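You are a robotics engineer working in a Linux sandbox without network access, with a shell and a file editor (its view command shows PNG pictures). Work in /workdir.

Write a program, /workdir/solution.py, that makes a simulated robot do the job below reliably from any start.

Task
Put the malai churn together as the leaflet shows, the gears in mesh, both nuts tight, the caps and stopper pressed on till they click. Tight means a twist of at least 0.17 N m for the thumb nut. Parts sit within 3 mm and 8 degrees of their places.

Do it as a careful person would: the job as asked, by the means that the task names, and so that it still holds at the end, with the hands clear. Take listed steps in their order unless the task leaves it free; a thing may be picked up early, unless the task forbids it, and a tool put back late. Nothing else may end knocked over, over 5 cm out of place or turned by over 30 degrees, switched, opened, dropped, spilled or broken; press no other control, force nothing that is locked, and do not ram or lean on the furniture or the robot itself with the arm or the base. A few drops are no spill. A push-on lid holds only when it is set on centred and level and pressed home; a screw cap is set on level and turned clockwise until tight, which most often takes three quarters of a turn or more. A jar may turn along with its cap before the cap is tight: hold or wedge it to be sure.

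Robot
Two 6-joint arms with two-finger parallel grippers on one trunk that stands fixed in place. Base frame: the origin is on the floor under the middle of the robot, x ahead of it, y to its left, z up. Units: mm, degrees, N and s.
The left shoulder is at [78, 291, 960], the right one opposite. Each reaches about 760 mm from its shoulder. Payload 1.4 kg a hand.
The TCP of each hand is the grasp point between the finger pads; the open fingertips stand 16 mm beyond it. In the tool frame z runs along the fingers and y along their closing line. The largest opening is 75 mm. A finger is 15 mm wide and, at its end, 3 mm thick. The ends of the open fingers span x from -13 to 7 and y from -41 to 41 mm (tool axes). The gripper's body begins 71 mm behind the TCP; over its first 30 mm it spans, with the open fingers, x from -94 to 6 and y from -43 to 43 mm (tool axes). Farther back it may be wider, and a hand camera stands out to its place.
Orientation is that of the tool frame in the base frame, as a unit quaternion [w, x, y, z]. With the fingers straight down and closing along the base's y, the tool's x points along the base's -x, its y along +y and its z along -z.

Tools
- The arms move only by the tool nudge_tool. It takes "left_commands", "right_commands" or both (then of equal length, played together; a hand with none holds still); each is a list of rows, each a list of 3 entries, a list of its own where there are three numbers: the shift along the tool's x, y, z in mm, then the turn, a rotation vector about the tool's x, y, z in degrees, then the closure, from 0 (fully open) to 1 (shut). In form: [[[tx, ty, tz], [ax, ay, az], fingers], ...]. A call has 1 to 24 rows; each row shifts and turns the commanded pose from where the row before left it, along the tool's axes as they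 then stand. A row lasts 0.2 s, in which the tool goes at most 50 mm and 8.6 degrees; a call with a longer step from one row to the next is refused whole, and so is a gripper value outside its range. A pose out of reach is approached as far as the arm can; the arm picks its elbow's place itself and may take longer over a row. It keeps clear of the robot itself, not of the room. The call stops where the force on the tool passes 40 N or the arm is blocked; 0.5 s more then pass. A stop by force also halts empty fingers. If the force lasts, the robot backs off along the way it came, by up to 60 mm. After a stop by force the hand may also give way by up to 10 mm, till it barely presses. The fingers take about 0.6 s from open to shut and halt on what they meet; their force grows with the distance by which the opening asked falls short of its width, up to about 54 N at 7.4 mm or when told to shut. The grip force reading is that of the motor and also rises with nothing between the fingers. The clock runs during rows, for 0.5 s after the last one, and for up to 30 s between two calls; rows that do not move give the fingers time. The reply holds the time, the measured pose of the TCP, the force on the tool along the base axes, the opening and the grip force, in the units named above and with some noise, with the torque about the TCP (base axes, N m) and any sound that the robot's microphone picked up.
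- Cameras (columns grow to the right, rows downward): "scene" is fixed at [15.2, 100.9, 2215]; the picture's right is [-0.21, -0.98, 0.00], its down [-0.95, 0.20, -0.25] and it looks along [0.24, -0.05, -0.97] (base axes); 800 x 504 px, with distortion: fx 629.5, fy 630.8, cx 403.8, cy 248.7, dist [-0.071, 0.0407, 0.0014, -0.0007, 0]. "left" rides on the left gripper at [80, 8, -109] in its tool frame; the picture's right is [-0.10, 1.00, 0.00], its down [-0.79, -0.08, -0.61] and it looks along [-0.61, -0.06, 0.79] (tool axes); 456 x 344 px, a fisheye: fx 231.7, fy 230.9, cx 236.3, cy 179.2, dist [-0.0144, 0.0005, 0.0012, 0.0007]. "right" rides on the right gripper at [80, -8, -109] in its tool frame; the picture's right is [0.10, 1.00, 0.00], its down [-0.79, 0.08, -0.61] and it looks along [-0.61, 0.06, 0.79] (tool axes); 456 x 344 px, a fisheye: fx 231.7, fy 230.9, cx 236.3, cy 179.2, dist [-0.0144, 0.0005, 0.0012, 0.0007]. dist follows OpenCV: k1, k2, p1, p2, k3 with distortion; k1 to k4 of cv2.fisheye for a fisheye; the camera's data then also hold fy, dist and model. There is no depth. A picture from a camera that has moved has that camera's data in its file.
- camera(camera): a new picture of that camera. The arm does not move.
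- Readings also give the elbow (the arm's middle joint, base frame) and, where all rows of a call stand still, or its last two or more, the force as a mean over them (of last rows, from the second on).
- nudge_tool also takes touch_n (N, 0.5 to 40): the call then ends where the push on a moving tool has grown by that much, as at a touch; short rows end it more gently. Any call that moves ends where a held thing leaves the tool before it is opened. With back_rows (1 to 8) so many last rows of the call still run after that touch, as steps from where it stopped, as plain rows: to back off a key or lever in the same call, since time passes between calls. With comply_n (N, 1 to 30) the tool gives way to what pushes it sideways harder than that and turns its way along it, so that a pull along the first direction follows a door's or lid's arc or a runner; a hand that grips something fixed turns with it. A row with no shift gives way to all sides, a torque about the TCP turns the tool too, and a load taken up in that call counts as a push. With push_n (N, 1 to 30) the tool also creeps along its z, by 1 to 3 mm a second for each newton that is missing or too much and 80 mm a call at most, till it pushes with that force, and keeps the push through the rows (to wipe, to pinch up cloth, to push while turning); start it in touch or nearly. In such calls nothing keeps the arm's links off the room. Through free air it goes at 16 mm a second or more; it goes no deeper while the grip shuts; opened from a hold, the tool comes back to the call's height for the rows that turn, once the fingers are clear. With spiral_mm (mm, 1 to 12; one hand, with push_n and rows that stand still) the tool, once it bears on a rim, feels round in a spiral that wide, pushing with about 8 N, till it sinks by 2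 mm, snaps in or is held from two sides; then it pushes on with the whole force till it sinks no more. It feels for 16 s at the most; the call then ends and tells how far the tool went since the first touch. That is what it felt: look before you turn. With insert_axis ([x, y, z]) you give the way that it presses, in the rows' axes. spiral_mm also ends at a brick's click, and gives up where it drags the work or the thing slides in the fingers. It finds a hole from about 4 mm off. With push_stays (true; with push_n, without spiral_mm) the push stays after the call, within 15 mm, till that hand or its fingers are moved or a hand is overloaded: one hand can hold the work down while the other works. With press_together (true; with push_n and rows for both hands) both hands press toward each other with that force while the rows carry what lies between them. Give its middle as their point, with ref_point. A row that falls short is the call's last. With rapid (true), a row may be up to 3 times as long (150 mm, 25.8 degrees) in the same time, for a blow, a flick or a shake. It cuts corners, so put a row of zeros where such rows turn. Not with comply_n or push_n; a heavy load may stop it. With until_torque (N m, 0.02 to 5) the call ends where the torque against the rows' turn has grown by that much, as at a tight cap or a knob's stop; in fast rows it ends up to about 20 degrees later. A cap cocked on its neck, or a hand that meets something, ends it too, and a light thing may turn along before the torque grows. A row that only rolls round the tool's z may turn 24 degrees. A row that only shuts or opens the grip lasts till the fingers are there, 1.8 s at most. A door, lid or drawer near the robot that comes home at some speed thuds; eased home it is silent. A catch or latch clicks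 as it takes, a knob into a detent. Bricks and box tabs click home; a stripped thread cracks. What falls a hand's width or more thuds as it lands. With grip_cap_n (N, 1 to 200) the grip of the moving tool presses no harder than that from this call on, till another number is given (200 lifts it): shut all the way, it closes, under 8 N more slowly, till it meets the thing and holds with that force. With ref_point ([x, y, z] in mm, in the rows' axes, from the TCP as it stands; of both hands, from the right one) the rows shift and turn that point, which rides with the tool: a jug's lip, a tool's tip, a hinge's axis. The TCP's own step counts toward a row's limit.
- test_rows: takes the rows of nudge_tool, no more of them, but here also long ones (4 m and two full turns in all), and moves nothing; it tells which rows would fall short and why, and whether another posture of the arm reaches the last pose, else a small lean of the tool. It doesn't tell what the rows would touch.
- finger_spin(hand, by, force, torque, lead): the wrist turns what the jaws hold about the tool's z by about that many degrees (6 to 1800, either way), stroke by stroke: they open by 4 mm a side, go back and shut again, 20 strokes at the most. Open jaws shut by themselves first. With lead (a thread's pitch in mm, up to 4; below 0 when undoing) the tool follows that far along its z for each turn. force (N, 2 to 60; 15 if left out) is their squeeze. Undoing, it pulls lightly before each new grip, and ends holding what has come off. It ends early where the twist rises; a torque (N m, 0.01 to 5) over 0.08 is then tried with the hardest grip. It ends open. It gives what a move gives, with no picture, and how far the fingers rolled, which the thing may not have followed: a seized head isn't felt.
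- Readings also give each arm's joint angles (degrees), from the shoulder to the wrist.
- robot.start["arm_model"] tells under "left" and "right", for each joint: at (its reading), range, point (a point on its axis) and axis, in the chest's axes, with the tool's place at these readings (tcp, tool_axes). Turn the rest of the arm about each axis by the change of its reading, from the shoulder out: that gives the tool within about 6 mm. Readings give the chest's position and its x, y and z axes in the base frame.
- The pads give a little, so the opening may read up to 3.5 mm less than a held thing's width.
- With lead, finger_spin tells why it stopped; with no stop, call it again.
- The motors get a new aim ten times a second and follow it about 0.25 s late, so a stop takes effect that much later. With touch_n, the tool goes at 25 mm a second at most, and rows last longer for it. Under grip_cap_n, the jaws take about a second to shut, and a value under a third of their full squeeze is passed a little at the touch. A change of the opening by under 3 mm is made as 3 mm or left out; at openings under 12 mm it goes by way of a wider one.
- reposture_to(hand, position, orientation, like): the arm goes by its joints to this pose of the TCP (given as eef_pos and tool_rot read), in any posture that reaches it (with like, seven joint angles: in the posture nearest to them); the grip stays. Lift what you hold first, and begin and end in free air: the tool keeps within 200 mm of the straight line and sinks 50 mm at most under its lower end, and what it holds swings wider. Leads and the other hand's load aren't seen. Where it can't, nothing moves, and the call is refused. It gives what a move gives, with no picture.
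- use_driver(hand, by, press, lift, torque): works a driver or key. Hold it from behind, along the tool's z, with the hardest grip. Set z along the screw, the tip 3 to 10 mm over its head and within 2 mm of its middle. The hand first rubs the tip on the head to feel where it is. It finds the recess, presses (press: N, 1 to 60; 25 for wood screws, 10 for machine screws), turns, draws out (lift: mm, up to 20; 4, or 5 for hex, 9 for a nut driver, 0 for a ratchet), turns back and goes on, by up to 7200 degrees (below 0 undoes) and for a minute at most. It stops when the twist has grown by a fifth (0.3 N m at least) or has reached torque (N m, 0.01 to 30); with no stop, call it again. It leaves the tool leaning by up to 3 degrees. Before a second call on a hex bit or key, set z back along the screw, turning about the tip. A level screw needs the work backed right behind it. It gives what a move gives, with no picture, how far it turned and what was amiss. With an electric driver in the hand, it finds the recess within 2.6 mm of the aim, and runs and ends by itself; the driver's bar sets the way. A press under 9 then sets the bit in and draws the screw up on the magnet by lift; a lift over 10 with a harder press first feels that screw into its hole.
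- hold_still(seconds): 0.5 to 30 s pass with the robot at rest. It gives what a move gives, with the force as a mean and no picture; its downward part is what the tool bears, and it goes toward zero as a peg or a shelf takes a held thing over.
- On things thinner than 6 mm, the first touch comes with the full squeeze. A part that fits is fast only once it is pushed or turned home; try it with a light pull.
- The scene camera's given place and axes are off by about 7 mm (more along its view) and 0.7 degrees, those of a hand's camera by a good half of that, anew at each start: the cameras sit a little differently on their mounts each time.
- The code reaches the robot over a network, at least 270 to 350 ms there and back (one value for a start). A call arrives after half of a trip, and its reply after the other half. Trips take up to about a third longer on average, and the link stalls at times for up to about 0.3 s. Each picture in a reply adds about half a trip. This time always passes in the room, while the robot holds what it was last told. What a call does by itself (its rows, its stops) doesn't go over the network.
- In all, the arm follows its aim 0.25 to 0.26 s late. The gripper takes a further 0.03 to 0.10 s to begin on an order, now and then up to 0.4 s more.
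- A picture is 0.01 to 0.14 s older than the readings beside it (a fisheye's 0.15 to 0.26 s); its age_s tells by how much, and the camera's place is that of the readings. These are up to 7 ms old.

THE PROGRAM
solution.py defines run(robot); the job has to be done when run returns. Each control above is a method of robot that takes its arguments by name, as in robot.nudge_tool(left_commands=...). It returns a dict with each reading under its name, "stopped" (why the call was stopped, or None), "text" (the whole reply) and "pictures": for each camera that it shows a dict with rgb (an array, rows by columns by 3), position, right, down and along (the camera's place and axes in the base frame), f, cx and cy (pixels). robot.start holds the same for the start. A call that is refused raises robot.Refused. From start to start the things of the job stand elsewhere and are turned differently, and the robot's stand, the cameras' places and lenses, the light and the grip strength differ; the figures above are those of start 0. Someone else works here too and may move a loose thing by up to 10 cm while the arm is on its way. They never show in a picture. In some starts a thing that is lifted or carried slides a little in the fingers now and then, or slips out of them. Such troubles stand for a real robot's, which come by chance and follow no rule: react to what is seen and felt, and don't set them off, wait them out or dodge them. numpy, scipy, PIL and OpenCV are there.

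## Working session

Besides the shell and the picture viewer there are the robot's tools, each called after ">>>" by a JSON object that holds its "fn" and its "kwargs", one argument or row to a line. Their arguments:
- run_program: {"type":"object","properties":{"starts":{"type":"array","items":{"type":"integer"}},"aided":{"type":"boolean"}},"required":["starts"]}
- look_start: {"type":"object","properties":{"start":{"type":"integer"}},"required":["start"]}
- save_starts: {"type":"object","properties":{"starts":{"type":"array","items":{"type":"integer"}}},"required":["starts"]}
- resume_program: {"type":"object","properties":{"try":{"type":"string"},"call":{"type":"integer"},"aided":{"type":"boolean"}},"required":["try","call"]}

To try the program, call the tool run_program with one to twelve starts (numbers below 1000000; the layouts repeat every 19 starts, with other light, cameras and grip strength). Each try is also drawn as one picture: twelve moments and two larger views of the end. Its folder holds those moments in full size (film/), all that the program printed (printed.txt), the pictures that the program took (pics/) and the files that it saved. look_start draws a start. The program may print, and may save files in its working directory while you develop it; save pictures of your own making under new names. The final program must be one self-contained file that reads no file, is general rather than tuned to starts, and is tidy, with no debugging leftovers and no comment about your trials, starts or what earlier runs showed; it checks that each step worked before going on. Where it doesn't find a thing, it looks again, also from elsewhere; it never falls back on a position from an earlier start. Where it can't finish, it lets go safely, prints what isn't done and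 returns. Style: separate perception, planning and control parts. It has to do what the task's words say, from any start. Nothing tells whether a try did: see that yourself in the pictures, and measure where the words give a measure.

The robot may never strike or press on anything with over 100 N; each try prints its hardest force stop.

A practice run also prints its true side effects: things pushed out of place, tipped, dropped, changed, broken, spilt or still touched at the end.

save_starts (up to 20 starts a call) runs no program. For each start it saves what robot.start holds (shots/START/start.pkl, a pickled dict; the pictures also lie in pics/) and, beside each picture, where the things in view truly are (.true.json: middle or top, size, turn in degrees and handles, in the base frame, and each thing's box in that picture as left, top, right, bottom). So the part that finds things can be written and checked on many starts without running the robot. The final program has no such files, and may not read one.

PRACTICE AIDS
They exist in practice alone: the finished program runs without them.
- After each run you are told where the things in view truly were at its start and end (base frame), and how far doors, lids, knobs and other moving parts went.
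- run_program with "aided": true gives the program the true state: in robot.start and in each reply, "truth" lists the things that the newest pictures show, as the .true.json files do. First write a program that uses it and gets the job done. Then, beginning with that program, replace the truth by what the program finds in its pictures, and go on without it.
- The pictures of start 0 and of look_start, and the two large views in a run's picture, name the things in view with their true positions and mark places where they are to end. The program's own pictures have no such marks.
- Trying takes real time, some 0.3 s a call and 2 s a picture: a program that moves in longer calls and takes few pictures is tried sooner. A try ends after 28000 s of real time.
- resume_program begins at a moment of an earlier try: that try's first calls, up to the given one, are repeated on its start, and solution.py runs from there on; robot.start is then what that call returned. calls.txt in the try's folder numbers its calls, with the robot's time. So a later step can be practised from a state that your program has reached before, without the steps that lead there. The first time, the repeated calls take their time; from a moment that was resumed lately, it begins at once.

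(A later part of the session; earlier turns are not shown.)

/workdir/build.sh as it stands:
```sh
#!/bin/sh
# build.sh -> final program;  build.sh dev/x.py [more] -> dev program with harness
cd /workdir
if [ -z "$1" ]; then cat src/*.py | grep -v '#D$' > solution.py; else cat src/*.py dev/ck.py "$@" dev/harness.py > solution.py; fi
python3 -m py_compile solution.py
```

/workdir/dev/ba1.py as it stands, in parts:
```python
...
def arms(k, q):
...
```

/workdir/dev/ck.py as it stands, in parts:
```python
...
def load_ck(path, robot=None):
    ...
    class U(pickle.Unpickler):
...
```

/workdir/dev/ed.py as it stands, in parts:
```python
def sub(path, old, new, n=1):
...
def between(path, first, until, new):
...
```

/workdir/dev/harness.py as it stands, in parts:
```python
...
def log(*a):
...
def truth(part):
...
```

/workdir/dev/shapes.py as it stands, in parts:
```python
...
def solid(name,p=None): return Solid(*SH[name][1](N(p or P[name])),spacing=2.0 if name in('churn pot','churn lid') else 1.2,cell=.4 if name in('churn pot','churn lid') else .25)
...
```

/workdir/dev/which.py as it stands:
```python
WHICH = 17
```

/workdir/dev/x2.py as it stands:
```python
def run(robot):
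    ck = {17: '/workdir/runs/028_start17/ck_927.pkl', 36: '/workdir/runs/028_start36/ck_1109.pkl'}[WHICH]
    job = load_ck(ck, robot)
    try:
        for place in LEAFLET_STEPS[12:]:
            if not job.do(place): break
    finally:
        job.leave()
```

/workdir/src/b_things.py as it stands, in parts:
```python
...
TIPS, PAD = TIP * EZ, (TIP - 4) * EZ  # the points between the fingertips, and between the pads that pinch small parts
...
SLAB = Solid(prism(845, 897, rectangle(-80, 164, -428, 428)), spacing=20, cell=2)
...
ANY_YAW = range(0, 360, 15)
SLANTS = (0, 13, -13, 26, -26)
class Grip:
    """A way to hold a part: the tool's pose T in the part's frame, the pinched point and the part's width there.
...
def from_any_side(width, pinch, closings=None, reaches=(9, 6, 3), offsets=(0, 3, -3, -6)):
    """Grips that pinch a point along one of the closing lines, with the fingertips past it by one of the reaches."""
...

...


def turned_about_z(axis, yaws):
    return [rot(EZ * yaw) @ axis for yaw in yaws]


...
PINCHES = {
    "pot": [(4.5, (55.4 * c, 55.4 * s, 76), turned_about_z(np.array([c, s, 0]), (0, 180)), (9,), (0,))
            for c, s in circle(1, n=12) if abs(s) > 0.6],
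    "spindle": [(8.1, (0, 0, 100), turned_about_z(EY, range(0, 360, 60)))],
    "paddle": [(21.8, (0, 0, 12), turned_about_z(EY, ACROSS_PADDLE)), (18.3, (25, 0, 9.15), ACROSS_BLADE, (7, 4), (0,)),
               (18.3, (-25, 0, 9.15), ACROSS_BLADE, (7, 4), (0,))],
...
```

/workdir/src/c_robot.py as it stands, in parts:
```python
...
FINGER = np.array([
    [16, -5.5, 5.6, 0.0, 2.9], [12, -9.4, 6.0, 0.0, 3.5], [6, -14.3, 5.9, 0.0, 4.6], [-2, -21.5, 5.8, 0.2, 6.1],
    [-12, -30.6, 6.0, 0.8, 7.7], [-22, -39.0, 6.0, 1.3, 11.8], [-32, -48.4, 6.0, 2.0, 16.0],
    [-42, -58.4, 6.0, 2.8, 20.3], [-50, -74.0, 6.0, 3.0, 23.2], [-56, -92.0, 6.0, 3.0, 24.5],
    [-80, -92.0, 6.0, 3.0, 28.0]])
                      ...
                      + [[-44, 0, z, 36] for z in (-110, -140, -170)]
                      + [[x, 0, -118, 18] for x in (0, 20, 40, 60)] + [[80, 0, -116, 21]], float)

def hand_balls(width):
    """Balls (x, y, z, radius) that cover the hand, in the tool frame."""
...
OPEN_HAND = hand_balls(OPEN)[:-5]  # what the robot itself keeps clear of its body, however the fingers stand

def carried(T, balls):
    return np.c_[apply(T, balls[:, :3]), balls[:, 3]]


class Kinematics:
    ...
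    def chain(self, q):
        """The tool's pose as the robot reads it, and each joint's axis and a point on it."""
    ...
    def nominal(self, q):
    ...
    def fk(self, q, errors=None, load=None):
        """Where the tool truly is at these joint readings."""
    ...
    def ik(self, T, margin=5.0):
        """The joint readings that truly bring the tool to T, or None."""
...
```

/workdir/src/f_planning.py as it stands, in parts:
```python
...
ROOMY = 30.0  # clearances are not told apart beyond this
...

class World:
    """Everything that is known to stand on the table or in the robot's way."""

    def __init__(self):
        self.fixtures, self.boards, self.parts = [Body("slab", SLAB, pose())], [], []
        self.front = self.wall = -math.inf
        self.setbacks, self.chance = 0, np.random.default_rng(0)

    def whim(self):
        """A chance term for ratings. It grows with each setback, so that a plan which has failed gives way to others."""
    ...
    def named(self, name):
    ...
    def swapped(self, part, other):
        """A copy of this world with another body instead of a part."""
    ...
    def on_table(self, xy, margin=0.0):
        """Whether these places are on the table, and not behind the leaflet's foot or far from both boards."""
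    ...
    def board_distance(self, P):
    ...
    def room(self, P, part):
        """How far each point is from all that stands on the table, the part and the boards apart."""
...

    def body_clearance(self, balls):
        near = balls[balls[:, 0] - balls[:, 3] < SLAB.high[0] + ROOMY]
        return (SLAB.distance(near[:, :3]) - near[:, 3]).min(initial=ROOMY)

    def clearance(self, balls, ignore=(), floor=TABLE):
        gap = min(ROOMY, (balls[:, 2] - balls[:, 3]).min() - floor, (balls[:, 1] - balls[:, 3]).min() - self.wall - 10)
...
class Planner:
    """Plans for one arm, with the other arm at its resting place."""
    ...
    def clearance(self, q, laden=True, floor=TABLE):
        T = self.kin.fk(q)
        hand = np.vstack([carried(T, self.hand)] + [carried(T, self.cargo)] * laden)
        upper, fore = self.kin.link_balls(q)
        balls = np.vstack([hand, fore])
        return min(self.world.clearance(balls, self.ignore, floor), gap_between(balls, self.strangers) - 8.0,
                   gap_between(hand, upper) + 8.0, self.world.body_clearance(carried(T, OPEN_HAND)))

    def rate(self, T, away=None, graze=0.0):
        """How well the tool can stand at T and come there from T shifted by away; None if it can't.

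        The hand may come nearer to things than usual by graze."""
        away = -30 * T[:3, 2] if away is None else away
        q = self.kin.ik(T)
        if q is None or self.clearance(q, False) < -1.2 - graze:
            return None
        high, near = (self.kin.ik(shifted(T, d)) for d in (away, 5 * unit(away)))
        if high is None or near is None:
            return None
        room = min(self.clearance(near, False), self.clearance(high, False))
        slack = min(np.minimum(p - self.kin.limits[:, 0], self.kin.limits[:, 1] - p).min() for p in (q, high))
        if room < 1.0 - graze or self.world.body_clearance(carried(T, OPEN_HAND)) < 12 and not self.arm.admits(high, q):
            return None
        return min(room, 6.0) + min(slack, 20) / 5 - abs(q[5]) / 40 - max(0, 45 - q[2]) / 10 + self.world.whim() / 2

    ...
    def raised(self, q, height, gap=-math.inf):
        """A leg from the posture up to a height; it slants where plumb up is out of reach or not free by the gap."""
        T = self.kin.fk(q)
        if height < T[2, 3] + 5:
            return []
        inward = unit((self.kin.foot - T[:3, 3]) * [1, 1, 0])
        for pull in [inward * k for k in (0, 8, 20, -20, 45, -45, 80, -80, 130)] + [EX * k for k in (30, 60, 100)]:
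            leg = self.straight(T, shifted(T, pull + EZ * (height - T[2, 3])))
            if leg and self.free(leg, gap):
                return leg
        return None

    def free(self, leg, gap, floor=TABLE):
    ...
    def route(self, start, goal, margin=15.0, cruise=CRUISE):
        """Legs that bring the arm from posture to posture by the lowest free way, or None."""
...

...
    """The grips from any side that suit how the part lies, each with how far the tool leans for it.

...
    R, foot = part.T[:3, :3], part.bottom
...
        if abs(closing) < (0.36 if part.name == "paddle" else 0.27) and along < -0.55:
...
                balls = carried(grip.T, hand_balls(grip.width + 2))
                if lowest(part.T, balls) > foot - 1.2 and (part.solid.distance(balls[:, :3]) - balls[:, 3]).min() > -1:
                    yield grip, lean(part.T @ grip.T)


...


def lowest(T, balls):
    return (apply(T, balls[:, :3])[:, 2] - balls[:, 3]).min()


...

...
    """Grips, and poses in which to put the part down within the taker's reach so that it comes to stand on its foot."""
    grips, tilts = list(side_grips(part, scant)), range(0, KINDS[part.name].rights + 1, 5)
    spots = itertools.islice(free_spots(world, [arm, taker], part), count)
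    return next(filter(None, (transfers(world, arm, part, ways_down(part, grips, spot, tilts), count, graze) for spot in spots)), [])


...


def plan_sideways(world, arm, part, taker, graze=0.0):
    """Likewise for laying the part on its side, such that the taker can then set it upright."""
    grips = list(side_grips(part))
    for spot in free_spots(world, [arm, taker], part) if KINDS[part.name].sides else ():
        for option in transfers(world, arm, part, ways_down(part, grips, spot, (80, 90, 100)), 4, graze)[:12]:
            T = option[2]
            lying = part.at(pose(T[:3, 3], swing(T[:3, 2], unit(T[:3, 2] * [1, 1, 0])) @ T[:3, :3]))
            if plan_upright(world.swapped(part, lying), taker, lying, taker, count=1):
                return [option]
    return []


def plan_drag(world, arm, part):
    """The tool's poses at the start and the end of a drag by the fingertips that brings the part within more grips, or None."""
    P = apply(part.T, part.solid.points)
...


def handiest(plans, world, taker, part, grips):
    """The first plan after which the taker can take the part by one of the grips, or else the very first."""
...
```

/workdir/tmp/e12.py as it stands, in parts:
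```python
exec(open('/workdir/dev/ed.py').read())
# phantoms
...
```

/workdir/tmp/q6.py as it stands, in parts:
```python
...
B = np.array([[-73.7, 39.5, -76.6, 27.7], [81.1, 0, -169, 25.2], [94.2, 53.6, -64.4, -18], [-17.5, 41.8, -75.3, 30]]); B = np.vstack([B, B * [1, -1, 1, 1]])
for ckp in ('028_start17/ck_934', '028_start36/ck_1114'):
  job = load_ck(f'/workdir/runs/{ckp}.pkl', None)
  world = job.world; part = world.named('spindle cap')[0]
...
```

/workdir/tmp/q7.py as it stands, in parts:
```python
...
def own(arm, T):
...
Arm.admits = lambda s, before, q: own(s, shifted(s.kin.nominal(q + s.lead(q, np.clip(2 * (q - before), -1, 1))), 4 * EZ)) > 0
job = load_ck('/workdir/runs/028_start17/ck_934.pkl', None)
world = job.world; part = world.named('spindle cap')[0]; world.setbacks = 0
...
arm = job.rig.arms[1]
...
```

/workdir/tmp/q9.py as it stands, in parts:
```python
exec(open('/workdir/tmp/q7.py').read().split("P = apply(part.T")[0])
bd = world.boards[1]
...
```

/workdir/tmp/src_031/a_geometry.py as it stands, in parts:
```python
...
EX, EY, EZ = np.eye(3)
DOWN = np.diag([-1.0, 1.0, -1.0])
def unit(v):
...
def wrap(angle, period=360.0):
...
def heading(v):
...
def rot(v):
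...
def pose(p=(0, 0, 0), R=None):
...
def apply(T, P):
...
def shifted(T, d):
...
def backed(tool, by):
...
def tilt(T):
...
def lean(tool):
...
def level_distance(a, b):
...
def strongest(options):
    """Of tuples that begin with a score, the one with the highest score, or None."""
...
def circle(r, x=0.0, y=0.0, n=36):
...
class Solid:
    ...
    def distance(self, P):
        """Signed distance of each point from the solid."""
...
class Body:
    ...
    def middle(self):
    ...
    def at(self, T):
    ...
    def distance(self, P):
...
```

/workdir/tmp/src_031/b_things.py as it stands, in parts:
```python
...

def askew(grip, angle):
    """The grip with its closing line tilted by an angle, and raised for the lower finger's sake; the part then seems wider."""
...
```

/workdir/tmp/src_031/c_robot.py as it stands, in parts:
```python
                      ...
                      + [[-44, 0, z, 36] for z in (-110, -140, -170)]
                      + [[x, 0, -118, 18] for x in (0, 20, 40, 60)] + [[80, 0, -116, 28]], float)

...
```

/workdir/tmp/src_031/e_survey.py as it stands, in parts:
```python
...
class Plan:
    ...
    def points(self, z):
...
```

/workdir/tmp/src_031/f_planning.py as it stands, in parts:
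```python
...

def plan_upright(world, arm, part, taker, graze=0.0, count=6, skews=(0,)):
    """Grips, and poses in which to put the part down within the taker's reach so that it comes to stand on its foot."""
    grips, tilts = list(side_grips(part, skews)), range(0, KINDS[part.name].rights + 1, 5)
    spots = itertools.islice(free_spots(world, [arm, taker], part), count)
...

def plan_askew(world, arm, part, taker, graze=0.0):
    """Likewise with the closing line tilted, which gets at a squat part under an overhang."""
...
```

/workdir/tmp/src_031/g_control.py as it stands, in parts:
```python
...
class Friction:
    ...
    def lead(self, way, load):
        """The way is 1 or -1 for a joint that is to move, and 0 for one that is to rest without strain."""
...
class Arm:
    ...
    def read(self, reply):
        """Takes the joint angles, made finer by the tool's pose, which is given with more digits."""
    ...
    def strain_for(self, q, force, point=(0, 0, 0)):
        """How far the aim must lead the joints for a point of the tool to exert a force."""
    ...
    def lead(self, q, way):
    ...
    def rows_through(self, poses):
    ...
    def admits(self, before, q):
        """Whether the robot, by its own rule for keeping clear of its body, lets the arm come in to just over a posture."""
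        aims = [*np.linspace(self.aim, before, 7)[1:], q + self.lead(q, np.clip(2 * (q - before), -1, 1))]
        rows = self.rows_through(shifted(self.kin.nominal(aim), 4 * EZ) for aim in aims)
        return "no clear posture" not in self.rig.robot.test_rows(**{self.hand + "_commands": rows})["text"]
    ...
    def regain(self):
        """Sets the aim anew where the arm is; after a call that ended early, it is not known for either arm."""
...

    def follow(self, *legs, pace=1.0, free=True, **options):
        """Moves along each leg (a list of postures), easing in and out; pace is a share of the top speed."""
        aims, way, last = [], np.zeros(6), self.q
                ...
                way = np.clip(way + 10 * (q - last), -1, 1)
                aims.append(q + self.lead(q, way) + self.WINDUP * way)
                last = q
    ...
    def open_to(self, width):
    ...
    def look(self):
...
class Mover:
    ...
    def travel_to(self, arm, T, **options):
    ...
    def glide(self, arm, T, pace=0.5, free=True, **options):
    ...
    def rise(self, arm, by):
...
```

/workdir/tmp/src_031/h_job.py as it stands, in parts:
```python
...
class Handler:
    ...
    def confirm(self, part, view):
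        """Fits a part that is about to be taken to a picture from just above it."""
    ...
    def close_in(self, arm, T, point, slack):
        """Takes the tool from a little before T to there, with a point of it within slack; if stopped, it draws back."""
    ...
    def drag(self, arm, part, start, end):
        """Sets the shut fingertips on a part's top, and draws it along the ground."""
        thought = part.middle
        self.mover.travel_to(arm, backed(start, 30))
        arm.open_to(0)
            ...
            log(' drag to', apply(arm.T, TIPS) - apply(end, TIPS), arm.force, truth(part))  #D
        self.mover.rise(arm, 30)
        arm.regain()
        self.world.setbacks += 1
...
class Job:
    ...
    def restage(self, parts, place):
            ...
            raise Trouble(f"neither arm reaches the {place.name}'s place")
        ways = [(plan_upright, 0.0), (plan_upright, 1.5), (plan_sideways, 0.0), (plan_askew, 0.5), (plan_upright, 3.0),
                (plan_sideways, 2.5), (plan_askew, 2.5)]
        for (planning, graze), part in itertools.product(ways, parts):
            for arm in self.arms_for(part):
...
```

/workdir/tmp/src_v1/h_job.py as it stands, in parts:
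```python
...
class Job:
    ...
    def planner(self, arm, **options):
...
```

>>> {"fn": "run_program", "kwargs": {
  "starts": [0],
  "aided": true
}}

```text
start 0: the program ran to its end; ended at 438 s after 203 calls; force stops 0; side effects: none; picture: runs/032_start0/film.png
truly, at the start (base frame, mm): churn pot middle [466.0, 73.0, 792.0], turned 178.0 degrees; churn spindle middle [370.0, 305.0, 810.0], turned -98.0 degrees; churn paddle middle [317.0, 383.0, 751.0], turned -140.0 degrees; churn paddle middle [323.0, 510.0, 751.0], turned -102.0 degrees; paddle spacer middle [464.0, 241.0, 754.0], turned 150.0 degrees; churn lid middle [554.0, 442.0, 769.0], turned 140.0 degrees; brass bush middle [470.0, -218.0, 757.0], turned -141.0 degrees; small gear middle [319.0, -231.0, 755.0], turned 2.0 degrees; thrust ring middle [517.0, -281.0, 752.0], turned -73.0 degrees; crank gear middle [481.0, -139.0, 771.0], turned -35.0 degrees; axle cap middle [412.0, -178.0, 757.0], turned 89.0 degrees; spindle cap middle [311.0, -189.0, 747.0], turned 47.0 degrees; filler stopper middle [580.0, -266.0, 758.0], turned -159.0 degrees; thumb nut middle [396.0, -268.0, 757.0], turned -164.0 degrees; thumb nut middle [604.0, -131.0, 757.0], turned -16.0 degrees; paddle board middle [470.0, 361.0, 754.0], turned -98.0 degrees
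truly, at the end (base frame, mm): churn pot middle [466.0, 73.0, 792.0], turned 178.0 degrees; churn spindle middle [370.0, 305.0, 810.0], turned -98.0 degrees; churn paddle middle [317.0, 383.0, 751.0], turned -140.0 degrees; churn paddle middle [323.0, 510.0, 751.0], turned -102.0 degrees; paddle spacer middle [464.0, 241.0, 754.0], turned 150.0 degrees; churn lid middle [554.0, 442.0, 769.0], turned 140.0 degrees; brass bush middle [469.0, -217.0, 757.0], turned -137.0 degrees; small gear middle [319.0, -231.0, 755.0], turned 2.0 degrees; thrust ring middle [517.0, -281.0, 752.0], turned -73.0 degrees; crank gear middle [481.0, -139.0, 771.0], turned -35.0 degrees; axle cap middle [412.0, -178.0, 757.0], turned 89.0 degrees; spindle cap middle [311.0, -189.0, 747.0], turned 47.0 degrees; filler stopper middle [580.0, -266.0, 758.0], turned -159.0 degrees; thumb nut middle [396.0, -268.0, 757.0], turned -164.0 degrees; thumb nut middle [604.0, -131.0, 757.0], turned -16.0 degrees; paddle board middle [470.0, 361.0, 754.0], turned -98.0 degrees
```

```bash
cd /workdir; grep -v examine runs/032*/log.txt | cut -c1-150 | awk '/probe/{n=0} {n++; if (n==1 || n>6) print}' | tail -40
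```

```text
[9 1s] mount 0.9201049769202119
[69 14s]  regained [-0.1   0.01  0.02 -0.11  0.1   0.01]
[90 22s]  regained [ 0.03 -0.06  0.08 -0.08  0.01  0.06]
[92 22s]  regained [ 0.03  0.06  0.05 -0.17 -0.07 -0.11]
[121 35s]  regained [ 0.1   0.08 -0.09  0.12 -0.02 -0.01]
[143 43s] probe 58 0 -40.3390455605371 left [ 380. -120.  800.] 750.0
[153 43s]    cam 26.9 tip 15.3 lean 56.2 [-3.6  3.3  3.2] [ 0.83 -0.    0.56]
[154 43s]    cam 25.8 tip 14.8 lean 56.4 [-3.8  5.6  4.2] [ 0.83 -0.    0.55]
[155 43s]    cam 25.0 tip 14.4 lean 56.5 [-2.7  4.1  3.9] [ 0.83 -0.    0.55]
[156 43s]    cam 24.4 tip 14.1 lean 56.7 [-3.3  4.2  3.6] [ 0.84 -0.    0.55]
[157 43s]    cam 23.2 tip 13.8 lean 57.0 [-4.6  6.2  4.9] [ 0.84 -0.    0.55]
[158 43s]    cam 22.4 tip 13.4 lean 57.1 [-3.2  4.2  3.6] [ 0.84 -0.    0.54]
[159 43s]    cam 21.1 tip 12.7 lean 57.4 [-4.8  6.1  4.6] [ 0.84 -0.    0.54]
[160 43s]    cam 20.4 tip 12.3 lean 57.5 [-3.5  4.5  4.7] [ 0.84 -0.    0.54]
[161 43s]    cam 19.5 tip 12.3 lean 57.8 [-4.4  5.6  4.6] [ 0.85 -0.    0.53]
[162 43s]    cam 17.9 tip 11.6 lean 58.2 [-5.8  8.2  4.8] [ 0.85 -0.    0.53]
[163 43s]    cam 16.1 tip 10.3 lean 58.4 [-5.6  7.5  6. ] [ 0.85 -0.    0.52]
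[164 44s] probe 75 0 -40.3390455605371 left [ 380. -180.  800.] 750.0
[172 44s]    cam 19.2 tip 48.0 lean 71.6 [-3.2  6.7  4. ] [ 0.95 -0.    0.32]
[173 44s]    cam 19.1 tip 48.0 lean 71.6 [-4.7  8.5  6.1] [ 0.95 -0.    0.32]
[174 44s]    cam 19.2 tip 48.0 lean 71.6 [-4.7  9.   7.4] [ 0.95 -0.    0.32]
[175 44s]    cam 19.1 tip 47.8 lean 71.5 [-5.4  9.6  7.3] [ 0.95 -0.    0.32]
[176 44s]    cam 19.1 tip 47.8 lean 71.5 [-4.9  7.6  7. ] [ 0.95 -0.    0.32]
[177 44s]    cam 19.1 tip 47.8 lean 71.5 [-3.7  6.6  6.3] [ 0.95 -0.    0.32]
[178 44s]    cam 19.1 tip 47.8 lean 71.5 [-4.   7.4  7.3] [ 0.95 -0.    0.32]
[179 44s]    cam 19.0 tip 47.7 lean 71.5 [-4.7  6.9  6.7] [ 0.95 -0.    0.32]
[180 44s]    cam 19.1 tip 47.8 lean 71.5 [-3.1  5.5  8.5] [ 0.95 -0.    0.32]
[181 44s]    cam 19.2 tip 47.8 lean 71.5 [-4.4  8.   7.2] [ 0.95 -0.    0.32]
[182 44s] probe 62 25 -40.3390455605371 left [ 380. -150.  800.] 750.0
[190 45s]    cam 17.3 tip 5.8 lean 61.3 [-4.3  9.   3.3] [ 0.76 -0.43  0.48]
[191 45s]    cam 14.4 tip 2.7 lean 61.3 [-4.1  8.1  4.7] [ 0.76 -0.43  0.48]
[192 45s]    cam 14.2 tip 2.6 lean 61.3 [-3.4  7.7  4.6] [ 0.76 -0.43  0.48]
[193 45s]    cam 14.2 tip 2.5 lean 61.3 [-4.6  8.4  5.5] [ 0.76 -0.43  0.48]
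[194 45s]    cam 14.2 tip 2.6 lean 61.3 [-4.4  9.   5.9] [ 0.76 -0.43  0.48]
[195 45s]    cam 14.3 tip 2.8 lean 61.4 [-2.1  5.5  4.5] [ 0.76 -0.43  0.48]
[196 45s]    cam 14.3 tip 2.6 lean 61.3 [-5.6  9.1  5.1] [ 0.76 -0.43  0.48]
[197 45s]    cam 14.2 tip 2.6 lean 61.4 [-4.2  8.8  3.9] [ 0.76 -0.44  0.48]
[198 45s]    cam 14.2 tip 2.6 lean 61.4 [-3.7  9.7  5.8] [ 0.76 -0.44  0.48]
[199 45s]    cam 14.3 tip 2.7 lean 61.5 [-6.3 10.3  8.3] [ 0.76 -0.44  0.48]
[200 45s]    cam 14.4 tip 2.8 lean 61.5 [-3.1  7.1  6. ] [ 0.76 -0.44  0.48]
```

```bash
cd /workdir && cp -r src tmp/src_031 && cat > tmp/e13.py <<'EOF'
exec(open('/workdir/dev/ed.py').read())
sub(C, '[[80, 0, -116, 28]]', '[[80, 0, -116, 21]]')
between(B, 'def askew(grip, angle):', 'def turned_about_z', '''def lifted(grip, shift, angle):
    """The grip shifted, and turned about its closing line by an angle."""
    pinch = grip.pinch + shift
    T = pose(pinch, rot(grip.T[:3, 1] * angle)) @ pose(-grip.pinch) @ grip.T
    return Grip(T, pinch, grip.width, cost=grip.cost + 2)


''')
between(P, 'def side_grips(part', 'def lowest(', '''def side_grips(part, scant=False):
    """The grips from any side that suit how the part lies, each with how far the tool leans for it.

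    Scant ones hold it higher up, at more finely graded angles."""
    R, foot = part.T[:3, :3], part.bottom
    for full in itertools.chain(*(from_any_side(*pinch) for pinch in PINCHES[part.name])):
        closing, along = R[2] @ full.T[:3, 1:3]
        if abs(closing) < (0.36 if part.name == "paddle" else 0.27) and along < -0.55:
            for grip in [lifted(full, 2 * R[2], angle) for angle in (-3.3, 0, 3.3)] if scant else [full]:
                balls = carried(grip.T, hand_balls(grip.width + 2))
                if lowest(part.T, balls) > foot - 1.2 and (part.solid.distance(balls[:, :3]) - balls[:, 3]).min() > -1:
                    yield grip, lean(part.T @ grip.T)


''')
sub(P, '''def plan_upright(world, arm, part, taker, graze=0.0, count=6, skews=(0,)):''', '''def plan_upright(world, arm, part, taker, graze=0.0, count=6, scant=False):''')
sub(P, '''list(side_grips(part, skews))''', '''list(side_grips(part, scant))''')
between(P, 'def plan_askew(', 'def plan_sideways', '''def plan_scant(world, arm, part, taker, graze=0.0):
    """Likewise with a scant grip, which may get at a squat part in a tight corner."""
    return plan_upright(world, arm, part, taker, graze, scant=True) if is_squat(part) else []


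''')
sub(P, '''def lowest(T, balls):''', '''def is_squat(part):
    return part.flat and part.solid.high[2] > 12 and part.solid.radius < 25


def lowest(T, balls):''')
EOF
python3 tmp/e13.py && ./build.sh dev/none.py && cat > tmp/q10.py <<'EOF'
exec(open('/workdir/tmp/q7.py').read().split("job = load_ck")[0].replace("4 * EZ", "[-3, 0, 4]"))
for ckp in ('028_start17/ck_934', '028_start36/ck_1114'):
    job = load_ck(f'/workdir/runs/{ckp}.pkl', None)
    world = job.world; part = world.named('spindle cap')[0]; world.setbacks = 0; arm = job.rig.arms[1]
    print(part.T[:3, 3], arm.kin.errors[:6], world.board_distance(part.middle[None]))
    grips = [g for g, _ in side_grips(part, True)]; print(len(grips))
    for dx, dy in ((10, 0), (14, 0), (17, 0), (20, 0), (23, 0), (25, 40), (29, 80)):
        p = part.at(pose(part.T[:3, 3] + [dx, dy, 0], part.T[:3, :3])); W = world.swapped(part, p); Pl = Planner(W, arm, 28, [p])
        ok = [g for g in grips if Pl.rate(p.T @ g.T, graze=3.0) is not None]
        print(dx, dy, 'ledge %.1f' % world.board_distance(p.middle[None])[0], len(ok), sum(Pl.rate(p.T @ g.T, graze=1.5) is not None for g in ok), sorted({round(lean(p.T @ g.T)) for g in ok}))
EOF
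time python3 tmp/q10.py
```

```text
[ 164.11 -162.8   740.  ] [ 0.95  0.55  0.13 -1.01  3.2   2.74] [31.97]
5821
10 0 ledge 22.1 0 0 []
14 0 ledge 18.1 7 0 [37]
17 0 ledge 15.2 9 3 [37]
20 0 ledge 12.3 14 1 [33, 37]
23 0 ledge 9.4 14 0 [33, 37]
25 40 ledge 10.6 16 2 [33, 37]
29 80 ledge 9.9 20 4 [30, 33, 37]
[ 164.03 -162.33  739.93] [ 0.91  0.44  0.14 -1.09  3.1   2.57] [32.32]
5816
10 0 ledge 22.4 0 0 []
14 0 ledge 18.5 6 0 [37]
17 0 ledge 15.5 8 3 [37]
20 0 ledge 12.6 14 1 [37]
23 0 ledge 9.7 18 0 [33, 37]
25 40 ledge 10.9 16 3 [33, 37]
29 80 ledge 10.1 19 3 [30, 33, 37]
real	0m55.878s
user	0m55.907s
sys	0m0.164s
```

```bash
cd /workdir && cat > tmp/e14.py <<'EOF'
exec(open('/workdir/dev/ed.py').read())
sub(C, '''def carried(T, balls):''', '''def fingertip(R):
    """The lowest point of the shut fingertips, in the frame of a tool that is turned like this."""
    return TIPS - FINGER[0, [2, 4, 3]] * np.clip(5 * R[2], -1, 1)


def carried(T, balls):''')
sub(P, '''    def body_clearance(self, balls):
        near = balls[balls[:, 0] - balls[:, 3] < SLAB.high[0] + ROOMY]
        return (SLAB.distance(near[:, :3]) - near[:, 3]).min(initial=ROOMY)

''', '')
sub(P, '''class World:''', '''def body_clearance(tool):
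    """How far the open hand is from the robot's body."""
    balls = carried(tool, OPEN_HAND)
    near = balls[balls[:, 0] - balls[:, 3] < SLAB.high[0] + ROOMY]
    return (SLAB.distance(near[:, :3]) - near[:, 3]).min(initial=ROOMY)


class World:''')
sub(P, 'self.world.body_clearance(carried(T, OPEN_HAND)))', 'body_clearance(T))')
sub(P, 'self.world.body_clearance(carried(T, OPEN_HAND)) < 12', 'body_clearance(T) < 12')
sub(P, '''        inward = unit((self.kin.foot - T[:3, 3]) * [1, 1, 0])
''', '''        inward, least = unit((self.kin.foot - T[:3, 3]) * [1, 1, 0]), min(body_clearance(T), 10.0) - 2.5
''')
sub(P, '''            if leg and self.free(leg, gap):
                return leg
''', '''            if leg and self.free(leg, gap) and all(body_clearance(self.kin.fk(p)) > least for p in leg):
                return leg
''')
between(P, 'def plan_drag(', 'def handiest(', '''def likely_grips(planner, part):
    """A sample of all grips on a part, and those that come nearest to being free."""
    grips = [grip for grip, _ in side_grips(part, is_squat(part))]
    postures = [(planner.kin.ik(part.T @ grip.T), grip) for grip in grips]
    gaps = [(planner.clearance(q, False), grip) for q, grip in postures if q is not None]
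    return grips[::len(grips) // 60 + 1] + [grip for _, grip in sorted(gaps, key=lambda gap: -gap[0])[:150]]


def open_ways(world, part):
    """Shifts by which a part can slide along its ground."""
    P, ground = apply(part.T, part.solid.points[::4]) + EZ, world.ground(part.middle[None])
    for shift in np.vstack([np.c_[circle(distance, n=12), np.zeros(12)] for distance in (8, 16, 28, 50, 80, 110)]):
        swept = np.vstack([P + shift * share for share in np.linspace(0.2, 1, 5)])
        clear = world.board_distance(swept).min() > 0 and world.room(swept, part).min() > 1
        if clear and world.ground(part.middle + shift[None]) == ground and world.on_table(P[:, :2] + shift[:2], 8).all():
            yield shift


def plan_drag(world, arm, part):
    """A score, and the tool's poses at both ends of a drag that brings the part within more grips; or None."""
    P = apply(part.T, part.solid.points)
    crest = P[P[:, 2] > P[:, 2].max() - 1]
    top, plans = crest.mean(0), []
    shut, opened = Planner(world, arm, 0.0, [part]), Planner(world, arm, PINCHES[part.name][0][0] + 12, [part])
    touching = lambda point, R: pose(point - R @ fingertip(R), R)
    turns = [rot(EZ * yaw) @ rot(EX * roll) @ rot(EY * slant) @ DOWN
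             for roll, slant, yaw in itertools.product((0, 15, -15, 30, -30, 45, -45), SLANTS, ANY_YAW)]
    turns = (R for R in turns if shut.rate(touching(top, R), graze=1.0) is not None)
    turns, grips = list(itertools.islice(turns, 40)), likely_grips(opened, part)
    for shift in open_ways(world, part) if turns else ():
        count = sum(opened.rate(shifted(part.T, shift) @ grip.T, graze=1.5) is not None for grip in grips)
        behind = top - unit(shift) * min(3.5, 0.6 * level_distance(crest, top).max())
        swung = rot(EZ * wrap(heading(top + shift - arm.kin.foot) - heading(top - arm.kin.foot)))
        strokes = ((touching(behind, R), touching(behind + shift, S)) for R in turns for S in (R, swung @ R))
        stroke = count and next((ends for ends in strokes if None not in [shut.rate(T, graze=1.0) for T in ends]), None)
        if stroke:
            plans.append((math.log(count) - np.linalg.norm(shift) / 30 + world.whim() / 4, *stroke))
    return strongest(plans)


''')
sub(G, '''        rows = self.rows_through(shifted(self.kin.nominal(aim), 4 * EZ) for aim in aims)''', '''        rows = self.rows_through(shifted(self.kin.nominal(aim), 4 * EZ - 3 * EX) for aim in aims)''')
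sub(G, '''lets the arm come in to just over a posture."""''', '''lets the arm come in to near a posture."""''')
sub(G, '''    def follow(self, *legs, pace=1.0, free=True, **options):
        """Moves along each leg (a list of postures), easing in and out; pace is a share of the top speed."""''',
'''    def follow(self, *legs, pace=1.0, free=True, bearing=0.0, **options):
        """Moves along each leg (a list of postures), easing in and out.

        The pace is a share of the top speed; bearing is a force with which the fingertips press down meanwhile."""''')
sub(G, '''                aims.append(q + self.lead(q, way) + self.WINDUP * way)''', '''                aims.append(q + self.lead(q, way) + self.WINDUP * way + self.strain_for(q, -EZ * bearing, TIPS))''')
between(J, '''        thought = part.middle
''', '''        self.mover.rise(arm, 30)
        arm.regain()''', '''        thought, tip = part.middle, fingertip(start[:3, :3])
        self.mover.travel_to(arm, backed(start, 30))
        arm.open_to(0)
        self.confirm(part, arm.look())
        start, end = (shifted(T, part.middle - thought) for T in (start, end))
        self.close_in(arm, start, tip, 0.5)
        touch = apply(arm.T, tip)
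        high = touch[2] - apply(start, tip)[2]
        log(' drag from', touch - apply(start, tip), arm.force)  #D
        if high < 3.5:
            pressure = {"bearing": 2.5} if lean(start) > 20 else {"push_n": 4}
            self.mover.glide(arm, shifted(end, high * EZ), 0.15, False, **pressure)
            part.T = shifted(part.T, (apply(arm.T, tip) - touch) * [1, 1, 0])
            log(' drag to', apply(arm.T, tip) - apply(end, tip), arm.force, truth(part))  #D
''')
between(J, '''        ways = [(plan_upright, 0.0)''', '''        for (planning, graze), part''', '''        ways = [(plan_upright, 0.0), (plan_upright, 1.5), (plan_sideways, 0.0), (plan_upright, 3.0), (plan_sideways, 2.5),
                (plan_scant, 1.5), (plan_scant, 3.0)]
''')
EOF
python3 tmp/e14.py && ./build.sh dev/none.py && cat > tmp/q11.py <<'EOF'
exec(open('/workdir/tmp/q7.py').read().split("job = load_ck")[0].replace("4 * EZ", "[-3, 0, 4]"))
for ckp in ('028_start17/ck_927', '028_start36/ck_1114'):
    job = load_ck(f'/workdir/runs/{ckp}.pkl', None)
    world = job.world; part = world.named('spindle cap')[0]; world.setbacks = 0; arm = job.rig.arms[1]
    t = time.time(); plan = plan_drag(world, arm, part)
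    print(part.T[:3, 3], time.time() - t)
    if plan:
        s, A, Bb = plan; print(s, A[:3, 3], Bb[:3, 3], lean(A), A[2, :3], fingertip(A[:3, :3]), arm.kin.ik(A), own(arm, arm.kin.nominal(arm.kin.ik(A))))
        P = Planner(world, arm, 0.0)
        print('route', P.route(arm.q, arm.kin.ik(backed(A, 30))) is not None, 'rise', [arm.kin.fk(q)[:3, 3] for q in P.raised(arm.kin.ik(Bb), Bb[2, 3] + 30)])
        p = part.at(shifted(part.T, (Bb - A)[:3, 3])); W = world.swapped(part, p); t = time.time()
        for gz in (1.5, 3.0):
            plans = plan_scant(W, arm, p, arm, gz); print(gz, len(plans), time.time() - t)
            if plans:
                s, g, T = plans[0]; U = p.T @ g.T; print(s, lean(U), U[:3, 3], lowest(U, hand_balls(16)), T[:3, 3], tilt(T), lean(T @ g.T), arm.kin.ik(U))
                P = Planner(W, arm, 28); print('route', P.route(arm.q, arm.kin.ik(backed(U, 30))) is not None, [arm.kin.fk(q)[:3, 3] for q in P.raised(arm.kin.ik(U), U[2, 3] + 35)])
EOF
time python3 tmp/q11.py
```

```text
[ 166.41 -161.1   739.99] 10.642862558364868
0.8529610277865572 [ 170.16 -170.3   768.83] [ 184.01 -162.3   768.83] 50.539703505316 [ 0.31  0.71 -0.64] [-5.6 -2.9 16. ] [ 21.53  46.38 120.16  54.24  51.51 -34.27] 0.9870990772827781
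route True rise [array([ 188.58, -157.33,  778.86]), array([ 193.04, -152.37,  788.86]), array([ 197.5 , -147.42,  798.86])]
1.5 15 6.115855693817139
5.030365380016736 36.65038542683902 [ 185.46 -154.37  761.21] 744.5206979193392 [ 360.37 -120.54  750.69] 4.999999999999992 31.700000000000017 [ 22.57  43.24 121.69  47.17  65.16  28.56]
route True [array([ 185.58, -154.34,  772.89]), array([ 185.57, -154.35,  784.56]), array([ 185.57, -154.35,  796.22])]
3.0 16 11.88968014717102
3.839496878788996 36.65890674901107 [ 188.02 -152.94  759.42] 742.7274451907924 [ 360.33 -120.57  750.69] 4.999999999999992 31.69999999999999 [ 28.3   46.7  114.71  53.36  70.01  20.19]
route True [array([ 188.12, -152.9 ,  771.1 ]), array([ 188.12, -152.9 ,  782.76]), array([ 188.12, -152.9 ,  794.43])]
[ 164.03 -162.33  739.93] 7.927280426025391
0.5652789553347765 [ 167.32 -169.88  768.77] [ 183.32 -169.88  768.77] 50.539703505316 [ 0.31  0.71 -0.64] [-5.6 -2.9 16. ] [ 21.84  46.16 120.82  53.71  51.44 -33.85] 1.1715394337426233
route False rise [array([ 188.  , -165.02,  778.8 ]), array([ 192.59, -160.19,  788.8 ]), array([ 197.17, -155.35,  798.79])]
1.5 19 5.633857250213623
5.640540693371289 36.61240934425322 [ 185.34 -162.74  761.15] 744.455476563074 [ 360.5  -120.42  750.69] 4.999999999999992 31.69999999999999 [ 24.73  44.78 118.58  50.94  69.12  21.98]
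route True [array([ 185.46, -162.69,  772.83]), array([ 185.46, -162.69,  784.49]), array([ 185.46, -162.7 ,  796.16])]
3.0 21 11.211660623550415
4.072504243453536 36.61240934425322 [ 187.75 -162.92  759.36] 742.6662812228922 [ 361.   -120.84  751.37] 9.999999999999975 26.69999999999999 [ 24.5   45.38 117.93  51.05  69.25  21.78]
route True [array([ 187.86, -162.87,  771.04]), array([ 187.86, -162.88,  782.7 ]), array([ 187.86, -162.88,  794.37])]
real	0m43.566s
user	0m43.593s
sys	0m0.203s
```

```bash
cd /workdir && ./build.sh dev/which.py dev/x2.py
```

```text
(no output)
```

>>> {"fn": "resume_program", "kwargs": {
  "try": "028_start17",
  "call": 927,
  "aided": true
}}

```text
start 17: the program ran to its end; ended at 2808 s after 730 calls; force stops 0; side effects: none; picture: runs/033_start17/film.png
truly, at the start (base frame, mm): churn pot middle [251.0, 104.0, 792.0], turned -125.0 degrees; churn spindle middle [243.0, 377.0, 810.0], turned -80.0 degrees; churn paddle middle [188.0, 441.0, 759.0], turned 28.0 degrees; churn paddle middle [233.0, 560.0, 759.0], turned 126.0 degrees; paddle spacer middle [323.0, 348.0, 754.0], turned -94.0 degrees; churn lid middle [388.0, 530.0, 769.0], turned -166.0 degrees; brass bush middle [298.0, -166.0, 757.0], turned 61.0 degrees; small gear middle [331.0, -107.0, 759.0], turned -142.0 degrees; thrust ring middle [245.0, -77.0, 752.0], turned -72.0 degrees; crank gear middle [411.0, -132.0, 771.0], turned -139.0 degrees; axle cap middle [418.0, -215.0, 757.0], turned -91.0 degrees; spindle cap middle [167.0, -162.0, 747.0], turned -100.0 degrees; filler stopper middle [305.0, -216.0, 758.0], turned -95.0 degrees; thumb nut middle [257.0, -145.0, 757.0], turned -107.0 degrees; thumb nut middle [456.0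, -250.0, 757.0], turned 39.0 degrees; gear board middle [340.0, -153.0, 745.0], turned -95.0 degrees
truly, at the end (base frame, mm): churn pot middle [289.0, 50.0, 792.0], turned -51.0 degrees; churn spindle middle [290.0, 49.0, 806.0], turned -115.0 degrees; churn lid middle [289.0, 49.0, 844.0], turned 129.0 degrees; brass bush middle [289.0, 49.0, 832.0], turned 36.0 degrees; small gear middle [290.0, 49.0, 848.0], turned 126.0 degrees; crank gear middle [255.0, 21.0, 861.0], turned 130.0 degrees; axle cap middle [419.0, -215.0, 757.0], turned -91.0 degrees; spindle cap middle [185.0, -185.0, 747.0], turned -142.0 degrees; filler stopper middle [318.0, 71.0, 833.0], turned -73.0 degrees; thumb nut middle [335.0, -7.0, 838.0], turned -142.0 degrees; thumb nut middle [244.0, 107.0, 838.0], turned 70.0 degrees; paddle board middle [320.0, 461.0, 754.0], turned -80.0 degrees; gear board middle [340.0, -153.0, 745.0], turned -95.0 degrees
```

```bash
cd /workdir && cut -c1-200 runs/033_start17/log.txt | grep -v "trim\| pot \| lid \| spindle yaw\|regained" | head -60
```

```text
[0 1s] ===== spindle cap ck_0 rss 312 wall 1
[28 99s] RESTAGE by dragging spindle cap 0.4529610277865571 [14.   24.25  0.  ] lean 51
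[32 99s] confirm spindle cap borne 0.66 alike 0.86 [-2.   -0.89 -0.04 -0.04 -0.02  0.  ] TRUE [167.0, -162.0, 747.0] yaw -100 tilt 0 err [-2.6  0.   0.5]
[33 99s]  at [ 0.56 -0.62  4.72  0.28  0.11 -0.3 ] lean 51 right [ 21.  45. 121.  55.  52. -35.]
[43 99s]  drag from [3.47 1.94 0.64] [-1.4 -0.9  3. ]
[44 99s]  drag to [ 8.23  0.05 -8.8 ] [-4.7 -3.7  4.9] TRUE [167.0, -163.0, 747.0] yaw -100 tilt 0 err [16.2 23.4  0.5]
[48 100s] examine spindle cap [ 183.16 -139.63] ('0.19', 'spindle cap', 'tilt 87', False, 'TRUE [167.0, -163.0, 747.0] yaw -100 tilt 0 err [ 5.2 13.2  1.4]') [215]
[52 100s] examine spindle cap [ 167.74 -164.87] ('0.77', 'spindle cap', 'tilt 0', True, 'TRUE [167.0, -163.0, 747.0] yaw -100 tilt 0 err [-0.4 -0.3  0.5]') [214]
[113 183s] RESTAGE by dragging spindle cap 0.7838155531440862 [13.86  8.    0.  ] lean 46
[116 183s] confirm spindle cap borne 0.66 alike 0.86 [-2.83  0.43 -0.04 -0.08  0.01 -0.  ] TRUE [167.0, -163.0, 747.0] yaw -100 tilt 0 err [-3.2  0.2  0.5]
[117 183s]  at [-1.93 -0.7   4.09 -0.02  0.17 -0.  ] lean 46 right [ 23.  40. 126.  50.  52. -40.]
[122 183s]  drag from [1.51 1.09 0.37] [ 3.4 -0.8 -0.2]
[123 183s]  drag to [-0.84 -0.25  0.01] [-3.7 -1.8  5.5] TRUE [167.0, -162.0, 749.0] yaw -103 tilt 9 err [ 8.3  5.8 -1.5]
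[127 183s] examine spindle cap [ 175.31 -156.17] ('0.78', 'spindle cap', 'tilt 0', True, 'TRUE [166.0, -162.0, 747.0] yaw -104 tilt 0 err [-2.6 -0.2  0.5]') [217]
[142 263s] RESTAGE by dragging spindle cap 1.3654532109963071 [16.  0.  0.] lean 51
[145 263s] confirm spindle cap borne 0.67 alike 0.85 [-0.24 -0.02 -0.04 -0.04 -0.05  0.  ] TRUE [166.0, -162.0, 747.0] yaw -104 tilt 0 err [-2.9 -0.2  0.5]
[146 263s]  at [ 0.3   1.26  4.28 -0.26 -0.07 -0.26] lean 51 right [ 22.  45. 121.  54.  51. -33.]
[151 263s]  drag from [ 4.02  2.34 -0.28] [-0.3 -1.5 -0.6]
[152 263s]  drag to [ 7.97  0.57 -1.92] [-3.6  0.3  7.2] TRUE [173.0, -166.0, 751.0] yaw -103 tilt 41 err [10.1  2.  -3.5]
[156 264s] examine spindle cap [ 183.08 -163.96] ('0.89', 'spindle cap', 'tilt 180', True, 'TRUE [188.0, -179.0, 747.0] yaw -137 tilt 180 err [-1.2 -1.   0.6]') [215]
[193 298s] RESTAGE by dragging spindle cap 2.1011793360455293 [-8.  0.  0.] lean 30
[196 298s] confirm spindle cap borne 0.70 alike 0.69 [-1.15 -0.24  0.08  0.01  0.01  0.  ] TRUE [188.0, -179.0, 747.0] yaw -137 tilt 180 err [-2.4 -1.2  0.6]
[197 298s]  at [ 0.66 -0.15  4.41  0.06  0.31 -0.11] lean 30 right [ 35.  38. 119.  53.  77. -18.]
[204 298s]  drag from [4.2  2.88 0.52] [-1.6 -1.7  3.2]
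[205 298s]  drag to [16.48  9.61 -3.16] [7.5 0.5 3.4] TRUE [187.0, -177.0, 749.0] yaw -147 tilt 153 err [ 2.9  3.5 -1.4]
[213 298s] examine spindle cap [ 189.93 -173.49] ('0.85', 'spindle cap', 'tilt 180', True, 'TRUE [185.0, -180.0, 747.0] yaw -145 tilt 180 err [-1.1 -1.3  0.6]') [177, 215]
[264 333s] RESTAGE by dragging spindle cap 3.9411749819951627 [ 4.   -6.93  0.  ] lean 30
[267 333s] confirm spindle cap borne 0.67 alike 0.65 [-1.35 -0.1   0.04  0.05 -0.02  0.  ] TRUE [185.0, -180.0, 747.0] yaw -145 tilt 180 err [-2.4 -1.4  0.6]
[268 333s]  at [-0.68 -0.19  4.37 -0.03  0.39  0.04] lean 30 right [ 36.  37. 121.  52.  76. -17.]
[278 333s]  drag from [2.27 2.06 1.35] [-1.3 -1.1  3.7]
[279 333s]  drag to [-1.68  3.71  1.61] [-0.2  4.3  6.1] TRUE [185.0, -185.0, 747.0] yaw -145 tilt 180 err [-2.4 -1.7  0.6]
[283 334s] examine spindle cap [ 182.6  -186.67] ('0.87', 'spindle cap', 'tilt 180', True, 'TRUE [185.0, -185.0, 747.0] yaw -145 tilt 180 err [-1.5 -1.2  0.6]') [215]
[333 369s] RESTAGE by dragging spindle cap 2.292543435527658 [-4.   -6.93  0.  ] lean 30
[336 369s] confirm spindle cap borne 0.69 alike 0.68 [-0.65  0.17  0.06  0.04 -0.   -0.  ] TRUE [185.0, -185.0, 747.0] yaw -145 tilt 180 err [-2.1 -1.   0.6]
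[337 369s]  at [ 0.19 -1.21  4.95 -0.27  0.01 -0.05] lean 30 right [ 35.  37. 121.  52.  77. -18.]
[339 369s]  drag from [4.31 2.96 0.06] [ 0.3 -1.7  0.3]
[340 369s]  drag to [7.29 8.86 0.01] [3.4 5.1 3.2] TRUE [185.0, -185.0, 747.0] yaw -146 tilt 179 err [-3.2 -2.   0.6]
[344 369s] examine spindle cap [ 181.84 -187.04] ('0.88', 'spindle cap', 'tilt 180', True, 'TRUE [185.0, -186.0, 747.0] yaw -146 tilt 180 err [-1.  -1.3  0.6]') [215]
[393 407s] RESTAGE by dragging spindle cap 3.0808029944288298 [0. 8. 0.] lean 30
[396 407s] confirm spindle cap borne 0.71 alike 0.65 [-1.58  0.58  0.05 -0.02 -0.03 -0.  ] TRUE [185.0, -186.0, 747.0] yaw -146 tilt 180 err [-2.6 -0.7  0.6]
[397 407s]  at [-1.15 -0.6   3.89  0.01  0.19 -0.16] lean 30 right [ 34.  36. 123.  51.  77. -18.]
[400 407s]  drag from [ 2.93  2.11 -0.25] [-0.3 -1.8 -0.2]
[401 407s]  drag to [ 2.74 -1.44 -0.58] [-3.2 -5.3  5.9] TRUE [185.0, -184.0, 748.0] yaw -147 tilt 168 err [-2.8  1.7 -0.4]
[405 408s] examine spindle cap [ 182.24 -182.28] ('0.87', 'spindle cap', 'tilt 180', True, 'TRUE [185.0, -185.0, 747.0] yaw -143 tilt 180 err [-1.1 -1.6  0.6]') [215]
[454 445s] RESTAGE by dragging spindle cap 4.307669034703755 [-4.   -6.93  0.  ] lean 30
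[457 445s] confirm spindle cap borne 0.72 alike 0.71 [-0.85  0.08  0.06  0.01 -0.05 -0.  ] TRUE [185.0, -185.0, 747.0] yaw -143 tilt 180 err [-2.  -1.5  0.6]
[458 445s]  at [-0.65 -0.63  4.61 -0.11 -0.03 -0.11] lean 30 right [ 35.  37. 121.  52.  77. -18.]
[460 445s]  drag from [3.65 3.05 0.4 ] [ 0.  -0.5 -0.6]
[461 445s]  drag to [7.16 9.61 0.46] [2.7 6.3 2.7] TRUE [185.0, -185.0, 747.0] yaw -143 tilt 180 err [-2.5 -1.9  0.6]
[465 445s] examine spindle cap [ 182.53 -186.91] ('0.88', 'spindle cap', 'tilt 180', True, 'TRUE [185.0, -185.0, 747.0] yaw -143 tilt 180 err [-2.  -1.6  0.6]') [216]
[515 482s] RESTAGE by dragging spindle cap 2.9288325851875077 [  0. -16.   0.] lean 30
[518 482s] confirm spindle cap borne 0.71 alike 0.74 [-0.48 -0.18  0.03  0.03  0.01  0.  ] TRUE [185.0, -185.0, 747.0] yaw -143 tilt 180 err [-2.4 -1.8  0.6]
[519 482s]  at [-0.71 -2.2   4.07 -0.15  0.34 -0.05] lean 30 right [ 35.  37. 121.  52.  77. -18.]
[524 482s]  drag from [2.9  2.29 0.17] [ 1.8  0.7 -1.9]
[525 482s]  drag to [ 8.93  6.38 -2.03] [4.2 3.4 2.5] TRUE [188.0, -188.0, 749.0] yaw -139 tilt 153 err [  0.6 -10.7  -1.4]
[533 483s] examine spindle cap [ 188.6  -198.66] ('0.84', 'spindle cap', 'tilt 180', True, 'TRUE [185.0, -186.0, 747.0] yaw -145 tilt 180 err [-1.1 -0.7  0.5]') [176, 215]
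[582 518s] RESTAGE by dragging spindle cap 3.341519909081815 [0. 8. 0.] lean 30
[585 518s] confirm spindle cap borne 0.71 alike 0.69 [-1.54  0.09  0.03  0.01 -0.02 -0.  ] TRUE [185.0, -186.0, 747.0] yaw -145 tilt 180 err [-2.7 -0.6  0.6]
[586 518s]  at [ 0.72  0.75  3.3   0.19 -0.06 -0.15] lean 30 right [ 34.  36. 122.  51.  77. -18.]
[591 518s]  drag from [ 0.41  0.24 -0.44] [-2.2 -1.6  2.1]
```

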